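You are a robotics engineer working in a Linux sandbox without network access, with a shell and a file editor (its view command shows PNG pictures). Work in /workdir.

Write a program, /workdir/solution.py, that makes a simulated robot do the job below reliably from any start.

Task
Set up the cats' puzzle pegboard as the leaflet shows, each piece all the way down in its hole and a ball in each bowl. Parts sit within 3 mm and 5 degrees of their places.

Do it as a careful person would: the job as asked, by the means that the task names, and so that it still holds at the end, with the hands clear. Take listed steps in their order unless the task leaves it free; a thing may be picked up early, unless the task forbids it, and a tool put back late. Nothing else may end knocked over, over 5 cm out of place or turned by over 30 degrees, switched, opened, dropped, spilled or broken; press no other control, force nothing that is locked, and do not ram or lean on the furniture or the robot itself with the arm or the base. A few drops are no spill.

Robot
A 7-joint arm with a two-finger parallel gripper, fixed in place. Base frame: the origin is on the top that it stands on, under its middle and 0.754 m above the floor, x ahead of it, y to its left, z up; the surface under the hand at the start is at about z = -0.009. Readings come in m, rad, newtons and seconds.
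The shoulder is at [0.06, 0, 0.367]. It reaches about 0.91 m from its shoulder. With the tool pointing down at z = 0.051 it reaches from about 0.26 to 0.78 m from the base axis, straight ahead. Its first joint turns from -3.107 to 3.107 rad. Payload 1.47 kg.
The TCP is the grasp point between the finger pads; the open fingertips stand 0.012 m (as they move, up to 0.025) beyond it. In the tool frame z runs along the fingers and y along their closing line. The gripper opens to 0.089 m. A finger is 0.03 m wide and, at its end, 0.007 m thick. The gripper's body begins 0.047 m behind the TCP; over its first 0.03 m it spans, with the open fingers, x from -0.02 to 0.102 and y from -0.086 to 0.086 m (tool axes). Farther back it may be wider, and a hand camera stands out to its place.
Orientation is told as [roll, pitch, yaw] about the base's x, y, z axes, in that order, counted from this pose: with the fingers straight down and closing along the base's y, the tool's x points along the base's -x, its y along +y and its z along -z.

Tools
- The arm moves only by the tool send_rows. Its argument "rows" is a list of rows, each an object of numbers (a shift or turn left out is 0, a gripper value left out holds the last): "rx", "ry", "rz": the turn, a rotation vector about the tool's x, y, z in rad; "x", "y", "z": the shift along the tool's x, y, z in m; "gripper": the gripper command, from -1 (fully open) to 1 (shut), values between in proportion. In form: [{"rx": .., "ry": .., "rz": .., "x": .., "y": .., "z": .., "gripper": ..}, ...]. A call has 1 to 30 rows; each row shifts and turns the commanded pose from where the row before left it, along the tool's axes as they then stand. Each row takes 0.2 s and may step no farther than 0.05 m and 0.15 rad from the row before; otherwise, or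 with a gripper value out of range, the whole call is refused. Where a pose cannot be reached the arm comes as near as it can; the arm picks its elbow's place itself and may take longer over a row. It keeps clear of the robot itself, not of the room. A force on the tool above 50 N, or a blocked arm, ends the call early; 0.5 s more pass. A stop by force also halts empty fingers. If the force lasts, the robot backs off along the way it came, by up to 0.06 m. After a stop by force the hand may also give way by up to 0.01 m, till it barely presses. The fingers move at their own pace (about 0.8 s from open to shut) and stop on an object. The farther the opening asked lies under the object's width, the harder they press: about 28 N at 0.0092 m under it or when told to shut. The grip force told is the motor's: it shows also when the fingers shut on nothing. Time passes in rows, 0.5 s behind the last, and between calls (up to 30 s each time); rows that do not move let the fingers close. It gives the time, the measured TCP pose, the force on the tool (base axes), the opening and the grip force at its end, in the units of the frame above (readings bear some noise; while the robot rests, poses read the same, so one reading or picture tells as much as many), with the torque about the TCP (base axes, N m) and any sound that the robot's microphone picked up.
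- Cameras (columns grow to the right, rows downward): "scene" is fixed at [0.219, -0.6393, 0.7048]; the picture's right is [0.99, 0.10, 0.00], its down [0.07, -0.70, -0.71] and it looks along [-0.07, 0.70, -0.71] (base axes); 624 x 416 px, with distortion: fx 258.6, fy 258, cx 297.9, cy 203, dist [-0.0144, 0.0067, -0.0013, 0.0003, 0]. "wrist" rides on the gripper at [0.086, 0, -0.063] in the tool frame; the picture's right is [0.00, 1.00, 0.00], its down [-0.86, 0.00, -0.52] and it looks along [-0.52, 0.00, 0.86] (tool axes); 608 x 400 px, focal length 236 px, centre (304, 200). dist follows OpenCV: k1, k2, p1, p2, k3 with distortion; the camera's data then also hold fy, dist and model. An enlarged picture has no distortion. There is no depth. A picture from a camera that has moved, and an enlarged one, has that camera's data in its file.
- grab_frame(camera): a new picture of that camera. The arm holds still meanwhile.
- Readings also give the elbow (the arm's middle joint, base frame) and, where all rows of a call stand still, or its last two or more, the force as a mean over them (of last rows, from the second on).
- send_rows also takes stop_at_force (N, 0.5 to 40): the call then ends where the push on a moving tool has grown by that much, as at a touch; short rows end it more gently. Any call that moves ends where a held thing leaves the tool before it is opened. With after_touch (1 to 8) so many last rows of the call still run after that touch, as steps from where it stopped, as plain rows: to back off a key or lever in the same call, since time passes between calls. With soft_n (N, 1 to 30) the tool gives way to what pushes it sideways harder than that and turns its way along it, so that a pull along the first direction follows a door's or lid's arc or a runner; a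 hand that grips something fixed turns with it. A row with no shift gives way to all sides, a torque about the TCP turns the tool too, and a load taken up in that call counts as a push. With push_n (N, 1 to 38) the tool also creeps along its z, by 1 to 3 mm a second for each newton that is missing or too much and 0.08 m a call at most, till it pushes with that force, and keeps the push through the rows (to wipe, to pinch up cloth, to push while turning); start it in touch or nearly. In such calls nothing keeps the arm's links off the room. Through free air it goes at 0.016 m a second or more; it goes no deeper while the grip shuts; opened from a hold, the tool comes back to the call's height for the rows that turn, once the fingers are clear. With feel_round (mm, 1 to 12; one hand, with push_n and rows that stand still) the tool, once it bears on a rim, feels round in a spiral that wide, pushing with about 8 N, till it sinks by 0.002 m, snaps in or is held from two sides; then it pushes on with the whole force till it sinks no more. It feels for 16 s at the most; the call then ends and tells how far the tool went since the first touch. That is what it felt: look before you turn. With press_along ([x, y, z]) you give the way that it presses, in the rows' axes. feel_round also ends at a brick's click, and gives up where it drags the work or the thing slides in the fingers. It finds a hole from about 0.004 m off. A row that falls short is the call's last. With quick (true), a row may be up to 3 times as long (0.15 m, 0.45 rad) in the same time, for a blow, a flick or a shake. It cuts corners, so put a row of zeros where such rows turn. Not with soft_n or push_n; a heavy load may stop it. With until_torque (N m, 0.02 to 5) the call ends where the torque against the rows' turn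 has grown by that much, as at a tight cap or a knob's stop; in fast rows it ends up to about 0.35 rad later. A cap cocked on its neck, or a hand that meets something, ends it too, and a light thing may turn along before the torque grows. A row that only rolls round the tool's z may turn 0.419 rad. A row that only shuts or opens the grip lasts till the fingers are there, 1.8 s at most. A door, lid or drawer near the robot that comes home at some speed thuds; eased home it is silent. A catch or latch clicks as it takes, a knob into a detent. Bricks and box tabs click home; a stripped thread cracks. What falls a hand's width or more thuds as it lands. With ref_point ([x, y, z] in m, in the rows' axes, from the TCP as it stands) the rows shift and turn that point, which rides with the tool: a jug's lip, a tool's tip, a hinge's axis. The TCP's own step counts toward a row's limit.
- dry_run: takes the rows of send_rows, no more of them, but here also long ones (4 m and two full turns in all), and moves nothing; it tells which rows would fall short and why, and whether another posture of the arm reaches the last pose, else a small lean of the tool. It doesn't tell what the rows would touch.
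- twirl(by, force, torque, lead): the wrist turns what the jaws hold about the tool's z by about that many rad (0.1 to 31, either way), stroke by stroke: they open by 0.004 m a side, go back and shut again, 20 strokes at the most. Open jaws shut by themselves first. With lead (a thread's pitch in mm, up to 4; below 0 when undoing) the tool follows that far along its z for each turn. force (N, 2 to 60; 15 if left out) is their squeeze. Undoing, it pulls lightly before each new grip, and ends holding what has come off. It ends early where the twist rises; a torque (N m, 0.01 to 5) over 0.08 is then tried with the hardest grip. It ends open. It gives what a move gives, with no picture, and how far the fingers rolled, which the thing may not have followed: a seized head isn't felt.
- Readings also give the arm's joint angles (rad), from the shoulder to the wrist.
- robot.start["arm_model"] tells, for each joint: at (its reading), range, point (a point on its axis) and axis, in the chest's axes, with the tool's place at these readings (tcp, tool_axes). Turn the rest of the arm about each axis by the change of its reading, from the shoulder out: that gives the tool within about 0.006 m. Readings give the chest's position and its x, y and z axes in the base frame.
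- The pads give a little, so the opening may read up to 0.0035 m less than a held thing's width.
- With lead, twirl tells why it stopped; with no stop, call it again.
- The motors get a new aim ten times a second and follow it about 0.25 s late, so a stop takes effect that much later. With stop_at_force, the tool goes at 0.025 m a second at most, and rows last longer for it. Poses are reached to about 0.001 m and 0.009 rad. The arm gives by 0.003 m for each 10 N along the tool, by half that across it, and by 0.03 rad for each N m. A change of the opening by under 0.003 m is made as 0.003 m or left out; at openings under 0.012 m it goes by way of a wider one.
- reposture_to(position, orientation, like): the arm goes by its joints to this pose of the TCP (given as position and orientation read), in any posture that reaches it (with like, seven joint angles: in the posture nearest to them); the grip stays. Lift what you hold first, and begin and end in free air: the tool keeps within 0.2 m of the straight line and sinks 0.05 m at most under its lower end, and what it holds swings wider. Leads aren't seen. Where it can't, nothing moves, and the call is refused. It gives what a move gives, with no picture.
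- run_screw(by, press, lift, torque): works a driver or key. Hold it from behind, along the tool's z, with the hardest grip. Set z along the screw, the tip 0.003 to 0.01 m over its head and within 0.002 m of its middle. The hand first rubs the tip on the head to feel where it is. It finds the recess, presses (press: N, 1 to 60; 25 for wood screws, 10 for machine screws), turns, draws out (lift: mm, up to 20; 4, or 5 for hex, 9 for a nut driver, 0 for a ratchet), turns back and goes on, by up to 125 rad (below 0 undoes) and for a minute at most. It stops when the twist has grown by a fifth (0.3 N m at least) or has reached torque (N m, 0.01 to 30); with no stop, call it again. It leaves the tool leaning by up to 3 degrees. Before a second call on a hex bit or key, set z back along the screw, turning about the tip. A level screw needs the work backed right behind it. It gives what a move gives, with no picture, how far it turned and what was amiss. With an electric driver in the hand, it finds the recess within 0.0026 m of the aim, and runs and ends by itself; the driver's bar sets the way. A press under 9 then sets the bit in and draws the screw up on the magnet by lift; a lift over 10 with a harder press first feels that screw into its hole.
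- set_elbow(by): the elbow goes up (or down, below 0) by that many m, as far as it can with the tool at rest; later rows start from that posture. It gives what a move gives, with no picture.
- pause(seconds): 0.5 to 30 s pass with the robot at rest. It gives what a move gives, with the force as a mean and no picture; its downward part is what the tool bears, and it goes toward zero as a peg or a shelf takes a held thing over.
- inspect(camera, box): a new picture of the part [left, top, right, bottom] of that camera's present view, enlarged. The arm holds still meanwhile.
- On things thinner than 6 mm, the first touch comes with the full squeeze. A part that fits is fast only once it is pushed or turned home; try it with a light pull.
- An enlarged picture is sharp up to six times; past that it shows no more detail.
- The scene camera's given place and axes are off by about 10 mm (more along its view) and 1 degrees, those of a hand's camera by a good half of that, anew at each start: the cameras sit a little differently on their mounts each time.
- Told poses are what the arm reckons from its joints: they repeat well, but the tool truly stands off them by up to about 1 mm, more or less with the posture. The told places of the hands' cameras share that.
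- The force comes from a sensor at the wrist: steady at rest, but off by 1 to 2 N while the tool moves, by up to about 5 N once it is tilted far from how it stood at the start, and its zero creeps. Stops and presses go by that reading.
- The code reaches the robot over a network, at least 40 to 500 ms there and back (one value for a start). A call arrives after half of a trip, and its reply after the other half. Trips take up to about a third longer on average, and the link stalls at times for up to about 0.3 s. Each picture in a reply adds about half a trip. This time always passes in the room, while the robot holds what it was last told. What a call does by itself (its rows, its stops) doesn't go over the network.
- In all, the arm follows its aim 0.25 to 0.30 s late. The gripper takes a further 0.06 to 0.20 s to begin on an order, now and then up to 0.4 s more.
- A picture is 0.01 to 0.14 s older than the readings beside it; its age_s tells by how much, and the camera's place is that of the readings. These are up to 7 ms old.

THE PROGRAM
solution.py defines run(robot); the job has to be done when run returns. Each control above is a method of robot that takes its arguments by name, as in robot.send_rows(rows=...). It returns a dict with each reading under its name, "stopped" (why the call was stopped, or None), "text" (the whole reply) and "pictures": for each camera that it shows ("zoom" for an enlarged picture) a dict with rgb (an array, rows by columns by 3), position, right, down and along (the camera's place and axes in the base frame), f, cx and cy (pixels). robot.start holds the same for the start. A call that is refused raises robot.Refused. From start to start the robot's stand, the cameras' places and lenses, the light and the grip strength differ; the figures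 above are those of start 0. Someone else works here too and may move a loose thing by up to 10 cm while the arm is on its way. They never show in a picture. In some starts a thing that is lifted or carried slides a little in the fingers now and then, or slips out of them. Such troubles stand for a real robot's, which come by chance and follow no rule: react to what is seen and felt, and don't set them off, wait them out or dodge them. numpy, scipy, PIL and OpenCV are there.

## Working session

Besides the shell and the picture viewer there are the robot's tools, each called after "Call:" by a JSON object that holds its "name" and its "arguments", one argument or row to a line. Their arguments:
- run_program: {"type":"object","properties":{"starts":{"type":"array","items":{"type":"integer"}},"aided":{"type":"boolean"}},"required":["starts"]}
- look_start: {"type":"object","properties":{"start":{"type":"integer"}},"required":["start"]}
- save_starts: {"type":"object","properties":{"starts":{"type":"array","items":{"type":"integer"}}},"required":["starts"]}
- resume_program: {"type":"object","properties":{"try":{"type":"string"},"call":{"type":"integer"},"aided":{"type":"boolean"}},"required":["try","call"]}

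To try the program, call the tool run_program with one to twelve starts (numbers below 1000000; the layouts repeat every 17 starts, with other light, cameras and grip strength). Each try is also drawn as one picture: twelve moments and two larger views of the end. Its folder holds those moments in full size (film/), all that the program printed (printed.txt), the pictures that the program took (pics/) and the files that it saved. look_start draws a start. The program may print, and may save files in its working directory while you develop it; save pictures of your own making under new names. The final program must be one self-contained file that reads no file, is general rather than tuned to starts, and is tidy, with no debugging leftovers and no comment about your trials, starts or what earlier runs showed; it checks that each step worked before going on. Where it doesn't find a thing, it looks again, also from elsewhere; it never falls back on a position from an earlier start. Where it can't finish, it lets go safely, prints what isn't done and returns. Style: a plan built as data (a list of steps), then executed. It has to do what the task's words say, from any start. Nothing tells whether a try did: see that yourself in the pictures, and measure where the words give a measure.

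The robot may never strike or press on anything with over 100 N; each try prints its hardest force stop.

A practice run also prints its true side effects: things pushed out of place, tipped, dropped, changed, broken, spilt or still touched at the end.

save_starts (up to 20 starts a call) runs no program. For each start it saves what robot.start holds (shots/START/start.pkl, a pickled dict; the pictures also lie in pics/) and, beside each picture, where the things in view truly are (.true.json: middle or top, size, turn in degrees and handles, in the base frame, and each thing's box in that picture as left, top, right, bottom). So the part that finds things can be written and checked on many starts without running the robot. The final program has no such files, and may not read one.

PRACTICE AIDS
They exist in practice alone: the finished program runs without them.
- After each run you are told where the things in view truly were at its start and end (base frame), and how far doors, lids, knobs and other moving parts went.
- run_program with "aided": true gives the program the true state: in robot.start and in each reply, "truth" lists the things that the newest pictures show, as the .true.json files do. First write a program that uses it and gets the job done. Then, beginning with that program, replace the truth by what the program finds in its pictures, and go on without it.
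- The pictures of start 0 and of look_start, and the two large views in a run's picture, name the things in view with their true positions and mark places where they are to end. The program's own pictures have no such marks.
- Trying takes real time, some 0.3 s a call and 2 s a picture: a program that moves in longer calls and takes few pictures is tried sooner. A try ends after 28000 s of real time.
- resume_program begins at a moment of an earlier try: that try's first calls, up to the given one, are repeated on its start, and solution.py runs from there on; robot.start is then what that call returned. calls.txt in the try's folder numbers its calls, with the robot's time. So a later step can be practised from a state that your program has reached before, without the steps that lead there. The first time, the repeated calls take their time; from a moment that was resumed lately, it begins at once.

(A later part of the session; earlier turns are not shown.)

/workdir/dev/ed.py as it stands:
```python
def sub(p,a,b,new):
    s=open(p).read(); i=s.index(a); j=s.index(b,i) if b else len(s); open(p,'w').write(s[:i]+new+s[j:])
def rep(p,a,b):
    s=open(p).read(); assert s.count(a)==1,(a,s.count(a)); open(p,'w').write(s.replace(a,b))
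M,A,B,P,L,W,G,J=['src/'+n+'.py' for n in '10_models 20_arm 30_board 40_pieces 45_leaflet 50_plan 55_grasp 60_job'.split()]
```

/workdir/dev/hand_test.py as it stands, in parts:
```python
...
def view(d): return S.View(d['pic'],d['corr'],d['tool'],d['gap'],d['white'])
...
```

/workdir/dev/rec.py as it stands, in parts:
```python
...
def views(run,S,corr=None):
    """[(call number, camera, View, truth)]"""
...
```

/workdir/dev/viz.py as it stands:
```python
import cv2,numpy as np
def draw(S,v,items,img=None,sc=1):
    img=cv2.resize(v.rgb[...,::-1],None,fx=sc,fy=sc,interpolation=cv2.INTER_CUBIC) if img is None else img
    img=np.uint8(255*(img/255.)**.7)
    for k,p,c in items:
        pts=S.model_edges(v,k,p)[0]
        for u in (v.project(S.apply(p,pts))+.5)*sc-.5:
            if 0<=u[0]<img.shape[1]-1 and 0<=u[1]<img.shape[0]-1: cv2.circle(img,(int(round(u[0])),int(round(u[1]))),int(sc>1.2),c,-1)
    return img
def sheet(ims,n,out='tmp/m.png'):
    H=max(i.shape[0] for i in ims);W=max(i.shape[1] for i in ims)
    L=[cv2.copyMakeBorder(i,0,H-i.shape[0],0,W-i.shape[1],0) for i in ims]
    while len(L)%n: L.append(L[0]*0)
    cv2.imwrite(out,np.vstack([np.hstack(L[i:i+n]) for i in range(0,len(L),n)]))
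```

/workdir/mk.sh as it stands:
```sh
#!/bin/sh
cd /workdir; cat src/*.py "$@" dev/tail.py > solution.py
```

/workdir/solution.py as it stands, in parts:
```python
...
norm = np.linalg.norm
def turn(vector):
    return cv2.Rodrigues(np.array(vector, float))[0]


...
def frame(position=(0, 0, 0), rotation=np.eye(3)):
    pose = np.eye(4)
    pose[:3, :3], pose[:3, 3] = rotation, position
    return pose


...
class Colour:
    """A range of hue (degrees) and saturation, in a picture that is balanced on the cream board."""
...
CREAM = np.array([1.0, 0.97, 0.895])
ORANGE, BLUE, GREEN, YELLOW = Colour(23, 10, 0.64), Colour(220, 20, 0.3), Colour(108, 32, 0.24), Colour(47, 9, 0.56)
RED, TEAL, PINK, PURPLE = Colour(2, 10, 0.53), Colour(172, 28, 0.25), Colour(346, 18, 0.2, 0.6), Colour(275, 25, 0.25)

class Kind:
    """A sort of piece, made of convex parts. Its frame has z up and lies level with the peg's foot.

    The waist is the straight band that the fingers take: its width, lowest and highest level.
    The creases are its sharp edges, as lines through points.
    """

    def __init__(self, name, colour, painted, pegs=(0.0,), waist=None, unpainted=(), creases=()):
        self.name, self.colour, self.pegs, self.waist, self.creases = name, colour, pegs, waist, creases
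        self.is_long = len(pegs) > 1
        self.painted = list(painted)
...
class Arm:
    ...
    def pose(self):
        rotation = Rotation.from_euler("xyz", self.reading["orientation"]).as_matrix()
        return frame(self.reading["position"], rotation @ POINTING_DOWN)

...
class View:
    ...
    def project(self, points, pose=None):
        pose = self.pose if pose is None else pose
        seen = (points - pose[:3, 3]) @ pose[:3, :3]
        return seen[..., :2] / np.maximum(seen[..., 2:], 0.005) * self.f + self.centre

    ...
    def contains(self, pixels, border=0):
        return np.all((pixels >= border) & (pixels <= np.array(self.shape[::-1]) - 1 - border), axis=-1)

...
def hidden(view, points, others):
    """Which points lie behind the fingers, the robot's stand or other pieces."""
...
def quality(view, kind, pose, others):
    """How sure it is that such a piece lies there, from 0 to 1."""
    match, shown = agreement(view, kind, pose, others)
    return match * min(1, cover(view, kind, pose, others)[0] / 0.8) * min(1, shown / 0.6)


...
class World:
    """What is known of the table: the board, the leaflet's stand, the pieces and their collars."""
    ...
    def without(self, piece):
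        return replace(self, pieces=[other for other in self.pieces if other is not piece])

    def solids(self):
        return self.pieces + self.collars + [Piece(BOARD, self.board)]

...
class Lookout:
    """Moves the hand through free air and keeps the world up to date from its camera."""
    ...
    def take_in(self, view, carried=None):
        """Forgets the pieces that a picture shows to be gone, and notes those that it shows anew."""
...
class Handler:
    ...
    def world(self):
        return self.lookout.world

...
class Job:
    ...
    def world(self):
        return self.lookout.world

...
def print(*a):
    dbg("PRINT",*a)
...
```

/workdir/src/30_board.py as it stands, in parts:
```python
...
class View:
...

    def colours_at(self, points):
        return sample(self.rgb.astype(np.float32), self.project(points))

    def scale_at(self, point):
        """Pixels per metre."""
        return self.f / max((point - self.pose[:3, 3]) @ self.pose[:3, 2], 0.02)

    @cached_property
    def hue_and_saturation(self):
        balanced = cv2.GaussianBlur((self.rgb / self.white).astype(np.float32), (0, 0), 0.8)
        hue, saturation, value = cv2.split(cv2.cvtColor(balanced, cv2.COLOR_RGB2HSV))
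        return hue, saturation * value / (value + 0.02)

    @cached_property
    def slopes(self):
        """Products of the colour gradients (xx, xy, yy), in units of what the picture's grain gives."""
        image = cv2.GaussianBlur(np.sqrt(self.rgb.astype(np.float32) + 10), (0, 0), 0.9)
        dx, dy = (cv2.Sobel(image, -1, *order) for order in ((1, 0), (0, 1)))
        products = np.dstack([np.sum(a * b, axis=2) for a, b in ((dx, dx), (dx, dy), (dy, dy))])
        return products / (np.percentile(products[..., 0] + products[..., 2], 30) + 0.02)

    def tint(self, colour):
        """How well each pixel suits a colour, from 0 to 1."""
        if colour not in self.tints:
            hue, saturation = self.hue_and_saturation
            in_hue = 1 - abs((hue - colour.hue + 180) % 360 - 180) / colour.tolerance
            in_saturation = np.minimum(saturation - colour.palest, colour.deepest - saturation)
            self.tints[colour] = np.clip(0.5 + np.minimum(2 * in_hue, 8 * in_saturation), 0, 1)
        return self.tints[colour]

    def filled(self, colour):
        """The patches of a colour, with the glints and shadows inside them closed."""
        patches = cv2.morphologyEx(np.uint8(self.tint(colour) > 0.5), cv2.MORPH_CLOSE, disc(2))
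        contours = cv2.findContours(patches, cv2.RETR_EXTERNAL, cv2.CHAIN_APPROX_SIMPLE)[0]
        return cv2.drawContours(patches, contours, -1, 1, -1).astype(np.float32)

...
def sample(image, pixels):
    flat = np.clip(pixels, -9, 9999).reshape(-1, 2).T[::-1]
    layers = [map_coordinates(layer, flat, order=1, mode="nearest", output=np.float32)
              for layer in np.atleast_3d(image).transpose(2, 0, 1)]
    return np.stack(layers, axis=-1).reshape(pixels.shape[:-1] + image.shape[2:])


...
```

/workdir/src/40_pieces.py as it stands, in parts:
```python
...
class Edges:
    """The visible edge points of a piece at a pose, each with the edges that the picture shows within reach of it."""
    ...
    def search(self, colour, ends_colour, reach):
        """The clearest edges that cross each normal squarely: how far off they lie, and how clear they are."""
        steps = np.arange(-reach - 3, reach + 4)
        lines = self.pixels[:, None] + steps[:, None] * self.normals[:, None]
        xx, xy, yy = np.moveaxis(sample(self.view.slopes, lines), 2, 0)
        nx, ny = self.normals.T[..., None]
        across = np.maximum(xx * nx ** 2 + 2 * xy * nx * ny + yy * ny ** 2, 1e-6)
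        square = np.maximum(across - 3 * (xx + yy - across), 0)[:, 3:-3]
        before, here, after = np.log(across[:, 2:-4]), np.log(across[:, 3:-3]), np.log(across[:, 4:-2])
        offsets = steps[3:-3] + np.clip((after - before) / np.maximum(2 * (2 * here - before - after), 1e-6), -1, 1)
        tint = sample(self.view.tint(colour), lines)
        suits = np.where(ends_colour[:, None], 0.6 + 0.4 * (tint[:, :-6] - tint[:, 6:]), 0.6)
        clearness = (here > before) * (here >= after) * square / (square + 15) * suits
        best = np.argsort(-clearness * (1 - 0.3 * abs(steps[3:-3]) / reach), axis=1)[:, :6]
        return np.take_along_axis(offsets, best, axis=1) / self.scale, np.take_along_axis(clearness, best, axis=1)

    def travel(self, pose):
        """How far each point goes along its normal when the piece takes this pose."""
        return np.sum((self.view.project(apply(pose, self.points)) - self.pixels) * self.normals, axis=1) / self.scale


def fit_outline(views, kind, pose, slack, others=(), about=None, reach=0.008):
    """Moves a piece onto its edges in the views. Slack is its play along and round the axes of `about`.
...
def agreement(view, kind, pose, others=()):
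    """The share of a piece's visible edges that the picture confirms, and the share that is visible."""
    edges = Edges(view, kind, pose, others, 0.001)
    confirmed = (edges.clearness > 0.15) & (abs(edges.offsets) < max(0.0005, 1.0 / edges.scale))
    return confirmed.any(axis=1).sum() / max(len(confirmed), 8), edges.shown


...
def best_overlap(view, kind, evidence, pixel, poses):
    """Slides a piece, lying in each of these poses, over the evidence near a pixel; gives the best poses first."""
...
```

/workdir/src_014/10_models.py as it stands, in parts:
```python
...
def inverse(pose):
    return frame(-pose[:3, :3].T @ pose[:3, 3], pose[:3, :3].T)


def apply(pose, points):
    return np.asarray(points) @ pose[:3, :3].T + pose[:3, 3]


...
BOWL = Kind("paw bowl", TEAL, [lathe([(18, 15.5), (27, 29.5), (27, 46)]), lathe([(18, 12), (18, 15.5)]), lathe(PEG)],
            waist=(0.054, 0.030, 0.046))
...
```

View /workdir/tmp/m.png

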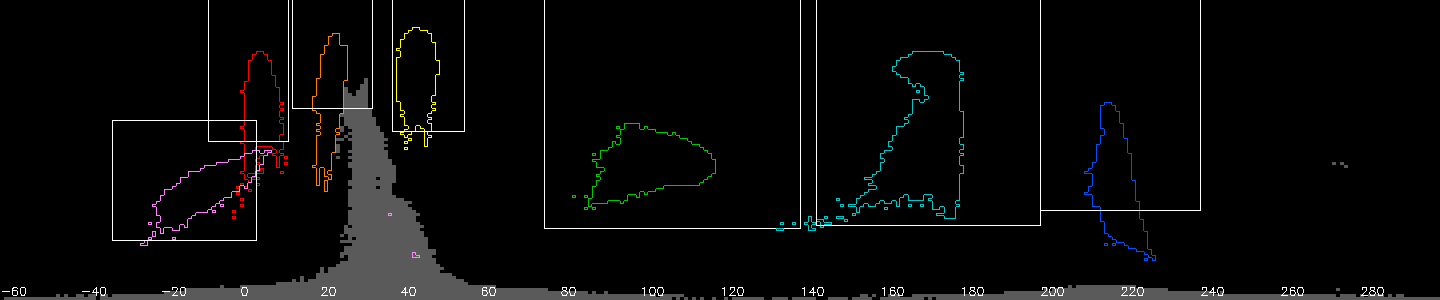

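```bash
cd /workdir && export OMP_NUM_THREADS=1 OPENBLAS_NUM_THREADS=1; python - <<'E'
exec(open('dev/ed.py').read())
sub(M,'ORANGE, BLUE, GREEN','\n\nclass Kind','''ORANGE, BLUE, GREEN, YELLOW = Colour(20.5, 6, 0.42), Colour(220, 20, 0.18), Colour(106, 32, 0.24), Colour(46.5, 9, 0.52)
RED, TEAL, PINK, PURPLE = Colour(3, 10, 0.5), Colour(170, 28, 0.22), Colour(348, 21, 0.2, 0.56), Colour(275, 25, 0.25)
''')
E
./mk.sh; grep -n "olour\|tint\|filled" src/45_leaflet.py; cat > dev/find_test.py <<'E'
import sys; sys.path[:0]=['.','dev']
import rec,glob,numpy as np,cv2,time,re
import solution as S
K={k.name:k for k in S.KINDS}; Q={}; t0=time.time(); N=0
def setup(run):
    vs,board,start=rec.views(run,S); log=open(run+'/log.txt').read().split('\n')
    white=np.array([l for l in log if 'leaflet' in l][-1].split('[')[-1].strip(' ]').split(),float)
    for v in vs: v[2].white=white
    c0=int(re.match(r'\[(\d+)',[l for l in log if 'calibrate' in l][-1])[1])
    leaf=board@S.frame((.125,.253,.041),S.turn(1.07*S.X))
    return vs,board,leaf,c0
if __name__=='__main__':
  for run in sorted(glob.glob(f'runs/{sys.argv[1]}')):
    vs,board,leaf,c0=setup(run); vs=[v for v in vs if v[2].f<300 and v[0]>c0-4 and v[2].pose[2,3]>.24]
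    for c,cam,v,truth in vs[:2]+vs[2:][-2:]:
        L=S.Lookout.__new__(S.Lookout); L.world=S.World(board,leaf); L.stock=S.Counter(dict(zip(S.KINDS,(1,2,3,3,1,3,3)))); L.take_in(v); N+=1
        ts=[t for t in truth if t['name'] in K]
        for p in L.world.pieces:
            t=min([t for t in ts if t['name']==p.kind.name],key=lambda t:np.linalg.norm(p.middle-t['centre']),default=None)
            e=99 if t is None else np.linalg.norm(p.middle-t['centre'])*1e3; te=0 if t is None or p.kind is S.BALL else np.degrees(np.arccos(min(1,p.pose[2,2])))-t['tilt']
            q=S.quality(v,p.kind,p.pose,L.world.without(p).solids()); Q.setdefault(p.kind.name,[]).append(q)
            if e>2.5 or abs(te)>4: print('off',run[5:],c,p.kind.name,round(e,1),round(te),t and t['tilt'],round(q,2))
            if e<30 and t in ts: ts.remove(t)
        for t in ts:
            if v.contains(v.project(np.array(t['centre'])),25) and not S.hidden(v,np.array([t['centre']]),[])[0]: print('missed',run[5:],c,t['name'],t['tilt'],t['centre'][2],v.project(np.array(t['centre'])).round())
  print({k:np.percentile(q,[0,10,50]).round(2).tolist() for k,q in Q.items()},(time.time()-t0)/N)
E
python dev/find_test.py '014_start*' 2>&1 | grep -v "ball" | tail -40
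```

```text
32:    """Corners of the tinted four-sided drawings that have a paw stripe, starting at the stripe's left end."""
35:        tinted = cv2.morphologyEx(np.uint8(view.hue_and_saturation[1] > palest), cv2.MORPH_OPEN, disc(1))
36:        for contour in cv2.findContours(tinted, cv2.RETR_LIST, cv2.CHAIN_APPROX_NONE)[0]:
39:                if sample(view.tint(PURPLE), drawn_at(np.roll(corners, k, axis=0), stripe)).mean() > 0.3:
53:    """Pixels around which there is much colour with bright paper on all sides."""
94:        shares = [(sample(view.tint(kind.colour), drawn_at(corners, apply(place.pose, marks))).mean(), place)
missed 014_start10 465 paw bowl 41 0.036 [316. 372.]
missed 014_start10 465 toadstool peg 0 0.035 [242. 347.]
missed 014_start10 541 paw bowl 0 0.028 [240. 262.]
off 014_start12 46 paw bowl 16.9 41 0 0.64
missed 014_start12 133 tall cone 0 0.037 [321. 212.]
off 014_start12 536 wavy rib 14.4 0 0 0.7
off 014_start12 536 short cone 10.2 3 0 0.84
missed 014_start12 536 paw bowl 0 0.03 [193. 250.]
missed 014_start12 536 paw bowl 0 0.03 [254. 275.]
missed 014_start13 45 paw bowl 0 0.023 [288.  65.]
off 014_start13 410 toadstool peg 12.5 2 0 0.91
off 014_start13 410 paw bowl 15.5 180 0 0.65
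missed 014_start13 410 short cone 0 0.026 [344. 162.]
missed 014_start13 410 short cone 0 0.026 [338. 210.]
missed 014_start13 410 paw bowl 61 0.037 [345.  98.]
off 014_start14 47 paw bowl 16.9 41 0 0.67
off 014_start14 339 paw bowl 23.5 180 0 0.88
off 014_start14 339 paw bowl 11.0 138 42 0.64
missed 014_start14 339 paw bowl 0 0.028 [414.  55.]
off 014_start14 358 wavy rib 13.4 0 0 0.85
missed 014_start14 358 paw bowl 0 0.028 [185. 254.]
missed 014_start14 358 paw bowl 58 0.037 [216. 195.]
off 014_start2 478 paw bowl 11.7 170 0 0.91
off 014_start2 478 paw bowl 15.1 180 0 0.7
off 014_start3 99 paw bowl 17.3 41 0 0.61
missed 014_start3 382 paw bowl 0 0.028 [183. 253.]
off 014_start4 31 paw bowl 17.0 41 0 0.65
off 014_start4 34 short cone 0.8 180 0 0.72
off 014_start4 359 short cone 7.8 4 0 0.76
off 014_start4 359 paw bowl 15.7 180 0 0.66
off 014_start4 359 paw bowl 21.5 64 0 0.61
missed 014_start4 359 short cone 0 0.027 [337. 172.]
off 014_start5 316 paw bowl 14.7 180 0 0.75
missed 014_start5 316 paw bowl 0 0.032 [282.  32.]
off 014_start7 31 paw bowl 15.9 41 0 0.66
off 014_start7 34 tall cone 5.2 2 0 0.81
off 014_start7 402 paw bowl 15.2 180 0 0.65
missed 014_start7 402 wavy rib 7 0.034 [308. 273.]
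missed 014_start7 402 paw bowl 58 0.038 [219. 185.]
missed 014_start9 360 paw bowl 0 0.035 [200. 244.]
```

```bash
cd /workdir && export OMP_NUM_THREADS=1 OPENBLAS_NUM_THREADS=1; cat > dev/find_show.py <<'E'
import sys; sys.path[:0]=['.','dev']
from find_test import *
import viz
ims=[]
for a in sys.argv[1:]:
    r,c,x,y=a.split(':'); vs,board,leaf,c0=setup('runs/'+r); v=[v for v in vs if v[0]==int(c)][0][2]
    L=S.Lookout.__new__(S.Lookout); L.world=S.World(board,leaf); L.stock=S.Counter(dict(zip(S.KINDS,(1,2,3,3,1,3,3)))); L.take_in(v)
    im=viz.draw(S,v,[(p.kind,p.pose,(0,0,255)) for p in L.world.pieces],sc=3); x=int(np.clip(int(x)-100,0,408)); y=int(np.clip(int(y)-75,0,250))
    t=cv2.resize(np.uint8(255*v.tint(S.TEAL)),None,fx=3,fy=3)
    ims.append(np.vstack([im[3*y:3*y+450,3*x:3*x+600],np.dstack([t[3*y:3*y+450,3*x:3*x+600]]*3)]))
viz.sheet(ims,3)
E
python dev/find_show.py 014_start7:31:240:190 014_start2:478:230:230 014_start14:358:220:220
```

```text
(no output)
```

View /workdir/tmp/m.png

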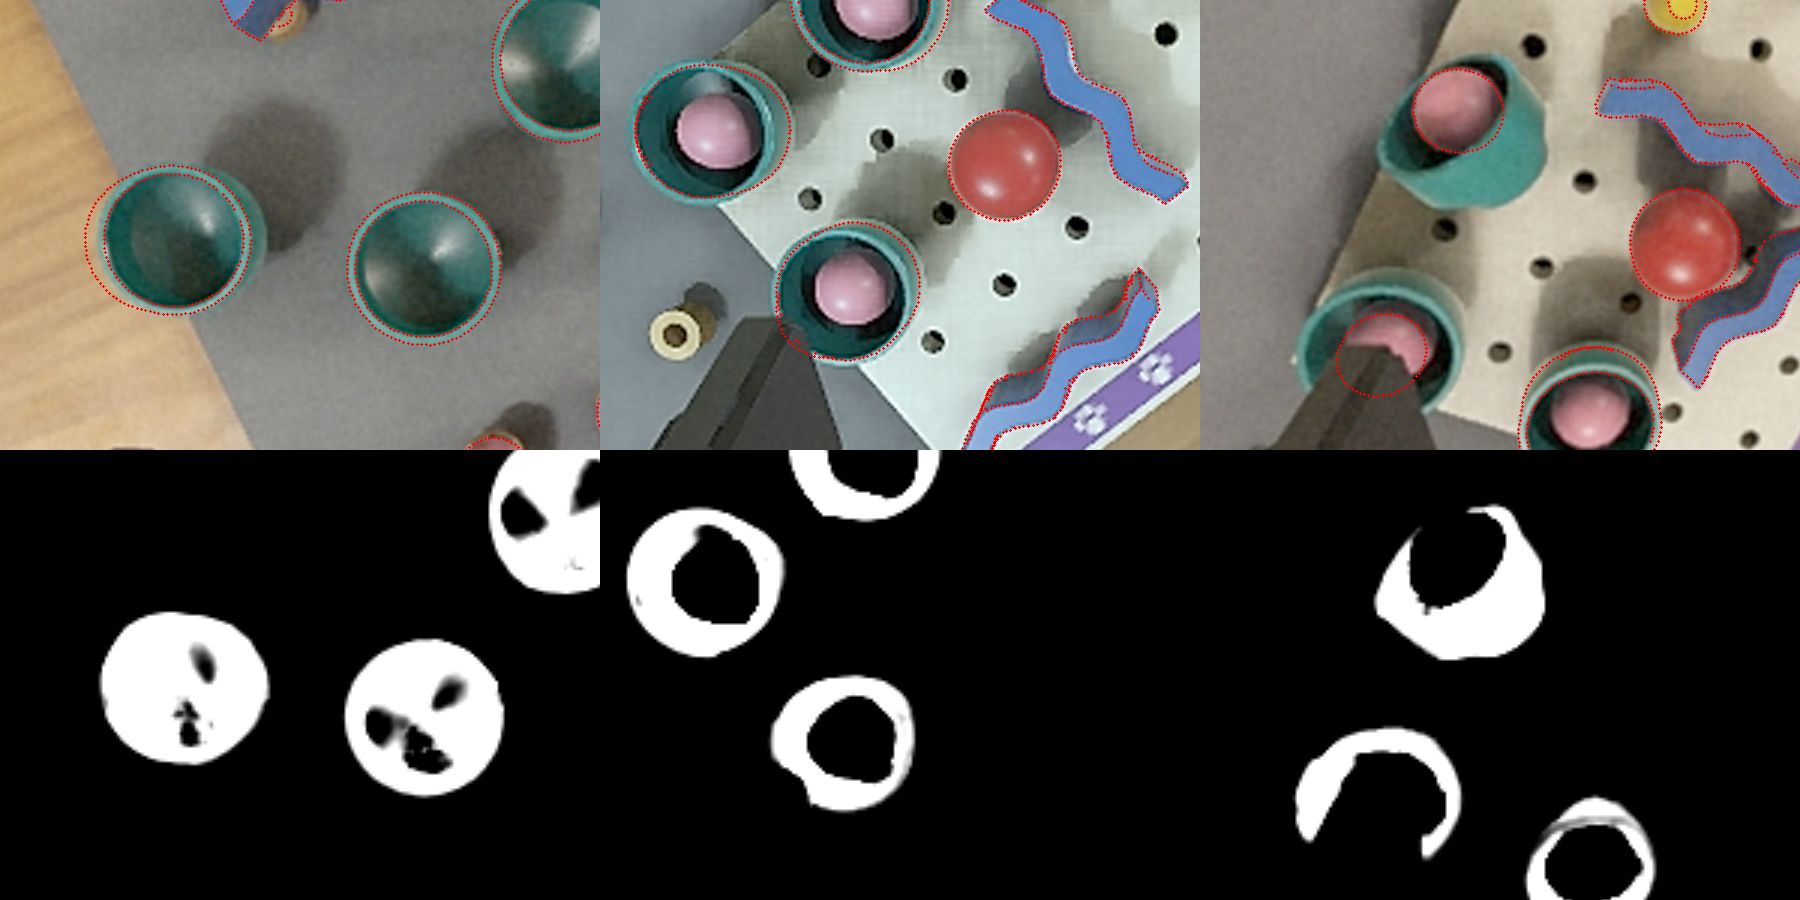

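```bash
cd /workdir && export OMP_NUM_THREADS=1 OPENBLAS_NUM_THREADS=1; cat > tmp/d.py <<'E'
import sys; sys.path[:0]=['.','dev']
from find_test import *
vs,board,leaf,c0=setup('runs/014_start7'); c,_,v,truth=[v for v in vs if v[0]==31][0]
w=S.World(board,leaf)
for t in truth:
    if t['name']=='paw bowl':
        p=S.frame(np.array(t['centre'])-S.BOWL.middle); f=S.fit_outline([v],S.BOWL,p,(.01,.01,0,0,0,0))
        ev=2*v.filled(S.TEAL)-1; s=S.best_overlap(v,S.BOWL,ev,v.project(np.array(t['centre'])),[S.frame(w.mat*S.Z)])[0]; g=S.fit_outline([v],S.BOWL,s,(.01,.01,0,0,0,0))
        print(np.round([S.quality(v,S.BOWL,q,w.solids()) for q in (p,f,s,g)],2),[((q-p)[:3,3]*1e3).round(1) for q in (f,s,g)],S.agreement(v,S.BOWL,f,w.solids()))
print(np.percentile(v.slopes[...,0]+v.slopes[...,2],[30,50,70,90,97]))
e=S.Edges(v,S.BOWL,f,(),.001); j=np.argmin(abs(e.offsets)+(e.clearness<=0),1); i=np.arange(len(j)); print(np.c_[e.offsets[i,j]*e.scale,e.clearness[i,j]][::6].round(2).T)
E
python tmp/d.py
```

```text
[0.81 0.8  0.81 0.81] [array([ 0.1, -0.2,  0. ]), array([-0. ,  0.1,  0.7]), array([ 0. , -0.1,  0.7])] (np.float64(0.8009478672985783), np.float64(1.0))
[0.71 0.69 0.68 0.71] [array([ 0.1, -0.3,  0. ]), array([ 0.9, -0.8,  0.7]), array([ 0.1, -0.4,  0.7])] (np.float64(0.6865671641791045), np.float64(1.0))
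[0.5  0.62 0.36 0.63] [array([-0.5, -1. ,  0. ]), array([-0.7, -2.8,  0.7]), array([-0.7, -1.3,  0.7])] (np.float64(0.6206896551724138), np.float64(1.0))
[  0.95257487   2.24549747   6.44080606  71.41537323 519.89710571]
[[ 0.96 -1.02 -1.98 -0.33 -2.87 -2.51 -2.34 -2.54 -2.87 -2.75 -2.63 -2.96 -2.91 -2.99 -0.47 -2.4   0.53  0.79  1.   -0.28 -0.13  0.52 -0.17 -0.36 -0.12  0.22  0.34  0.31  0.18  0.19  0.18  0.22
  -0.04 -0.05]
 [ 0.87  0.78  0.64  0.83  0.81  0.99  0.99  0.96  0.98  0.97  0.95  0.92  0.68  0.65  0.57  0.93  0.86  0.88  0.95  0.59  0.59  0.59  0.59  0.59  0.6   0.6   0.6   0.59  0.58  0.56  0.48  0.5
   0.56  0.59]]
```

```bash
cd /workdir && export OMP_NUM_THREADS=1 OPENBLAS_NUM_THREADS=1; python - <<'E'
exec(open('dev/ed.py').read())
sub(B,'    @cached_property\n    def slopes','    def tint(','''    @cached_property
    def slopes(self):
        """Products of the gradients (xx, xy, yy) of light and of colour, in units of what the picture's grain gives."""
        image = cv2.GaussianBlur(np.sqrt(self.rgb.astype(np.float32) + 10), (0, 0), 0.9)
        layers = []
        for layer in (image, 16 * image / image.mean(axis=2, keepdims=True)):
            dx, dy = (cv2.Sobel(layer, -1, *order) for order in ((1, 0), (0, 1)))
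            xx, xy, yy = (np.sum(a * b, axis=2) for a, b in ((dx, dx), (dx, dy), (dy, dy)))
            layers.append(np.dstack([xx, xy, yy]) / (np.percentile(xx + yy, 30) + 0.02))
        return np.dstack(layers)

''')
sub(P,'''        xx, xy, yy = np.moveaxis(sample(self.view.slopes''','    def travel','''        xx, xy, yy = sample(self.view.slopes, lines).reshape(-1, len(steps), 2, 3).transpose(3, 2, 0, 1)
        nx, ny = self.normals.T[..., None]
        across = np.maximum(xx * nx ** 2 + 2 * xy * nx * ny + yy * ny ** 2, 1e-6)
        square = np.maximum(across - 3 * (xx + yy - across), 0)[..., 3:-3]
        before, here, after = np.log([across[..., 2:-4], across[..., 3:-3], across[..., 4:-2]])
        offsets = np.hstack(steps[3:-3] + np.clip((after - before) / np.maximum(4 * here - 2 * (before + after), 1e-6), -1, 1))
        tint = sample(self.view.tint(colour), lines)
        suits = np.where(ends_colour[:, None], 0.6 + 0.4 * (tint[:, :-6] - tint[:, 6:]), 0.6)
        clearness = np.hstack((here > before) * (here >= after) * square / (square + 15) * suits)
        best = np.argsort(-clearness * (1 - 0.3 * abs(offsets) / reach), axis=1)[:, :8]
        return np.take_along_axis(offsets, best, axis=1) / self.scale, np.take_along_axis(clearness, best, axis=1)

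''')
E
./mk.sh; python tmp/d.py | head -3;  python dev/hand_test.py | tail -9; python dev/find_test.py '014_start*' 2>&1 | grep -v "ball" | awk '$3<120 || /^{/'
```

```text
[0.94 0.93 0.94 0.93] [array([ 0.1, -0.2,  0. ]), array([-0. ,  0.1,  0.7]), array([ 0. , -0.1,  0.7])] (np.float64(0.933649289099526), np.float64(1.0))
[0.86 0.85 0.8  0.85] [array([ 0.2, -0.3,  0. ]), array([ 0.9, -0.8,  0.7]), array([ 0.2, -0.4,  0.7])] (np.float64(0.8507462686567164), np.float64(1.0))
[0.68 0.77 0.5  0.77] [array([-0.5, -0.9,  0. ]), array([-0.7, -2.8,  0.7]), array([-0.7, -1.1,  0.7])] (np.float64(0.7733990147783252), np.float64(1.0))
40 014_start13 78 wavy rib [-1.4 -0.6 -1.8] 0.2 0.9
arched tunnel 8 median [-0.59  0.11 -0.44  0.77  0.96] std [0.49 0.26 0.47 0.72 0.02]
wavy rib 19 median [-0.06 -0.23 -0.49  0.4   0.92] std [0.6  0.4  0.54 0.63 0.02]
tall cone 33 median [-0.57 -0.08 -0.6  -0.31  0.98] std [0.47 0.39 0.44 0.24 0.01]
short cone 32 median [-0.3  -0.02 -0.11  0.33  0.99] std [0.42 0.39 0.51 0.22 0.01]
toadstool peg 12 median [-0.22 -0.03 -0.53  0.04  0.88] std [0.39 0.34 0.75 0.28 0.01]
paw bowl 40 median [-0.01  0.07 -0.19  0.07  0.93] std [0.45 0.37 0.39 0.27 0.04]
0.10694171149155189
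off 014_start13 45 paw bowl 10.4 41 0 0.68
```

```bash
cd /workdir && export OMP_NUM_THREADS=1 OPENBLAS_NUM_THREADS=1; cat > tmp/mat.py <<'E'
import sys; sys.path[:0]=['.','dev']
from find_test import *
for run in ('014_start7','014_start4','014_start1'):
  vs,board,leaf,c0=setup('runs/'+run)
  for c,_,v,truth in [v for v in vs if c0-4<v[0]<=c0]:
    s=np.sign(S.apply(S.inverse(board),v.pose[:3,3])[0]); out=[]
    for a,b in (((s*.36,.14),(s*.46,.14)),((s*.2,.14),(s*.2,.22)),((s*.195,-.1),(s*.195,-.18))):
        pts=np.c_[np.linspace(a,b,101),np.full(101,-.016)]; sat=S.sample(v.hue_and_saturation[1],v.project(S.apply(board,pts))); out.append(pts[np.argmax(sat>.25),:2].round(3).tolist())
    print(run,out)
print([t for t in truth if t['name'] not in K])
E
python tmp/mat.py | cut -c1-700
```

```text
014_start7 [[-0.409, 0.14], [-0.2, 0.14], [-0.195, -0.129]]
014_start7 [[0.409, 0.14], [0.2, 0.209], [0.195, -0.128]]
014_start4 [[-0.41, 0.14], [-0.2, 0.209], [-0.195, -0.129]]
014_start4 [[0.409, 0.14], [0.2, 0.209], [0.195, -0.129]]
014_start1 [[-0.409, 0.14], [-0.2, 0.209], [-0.195, -0.129]]
014_start1 [[0.409, 0.14], [0.2, 0.209], [0.195, -0.129]]
[]
```

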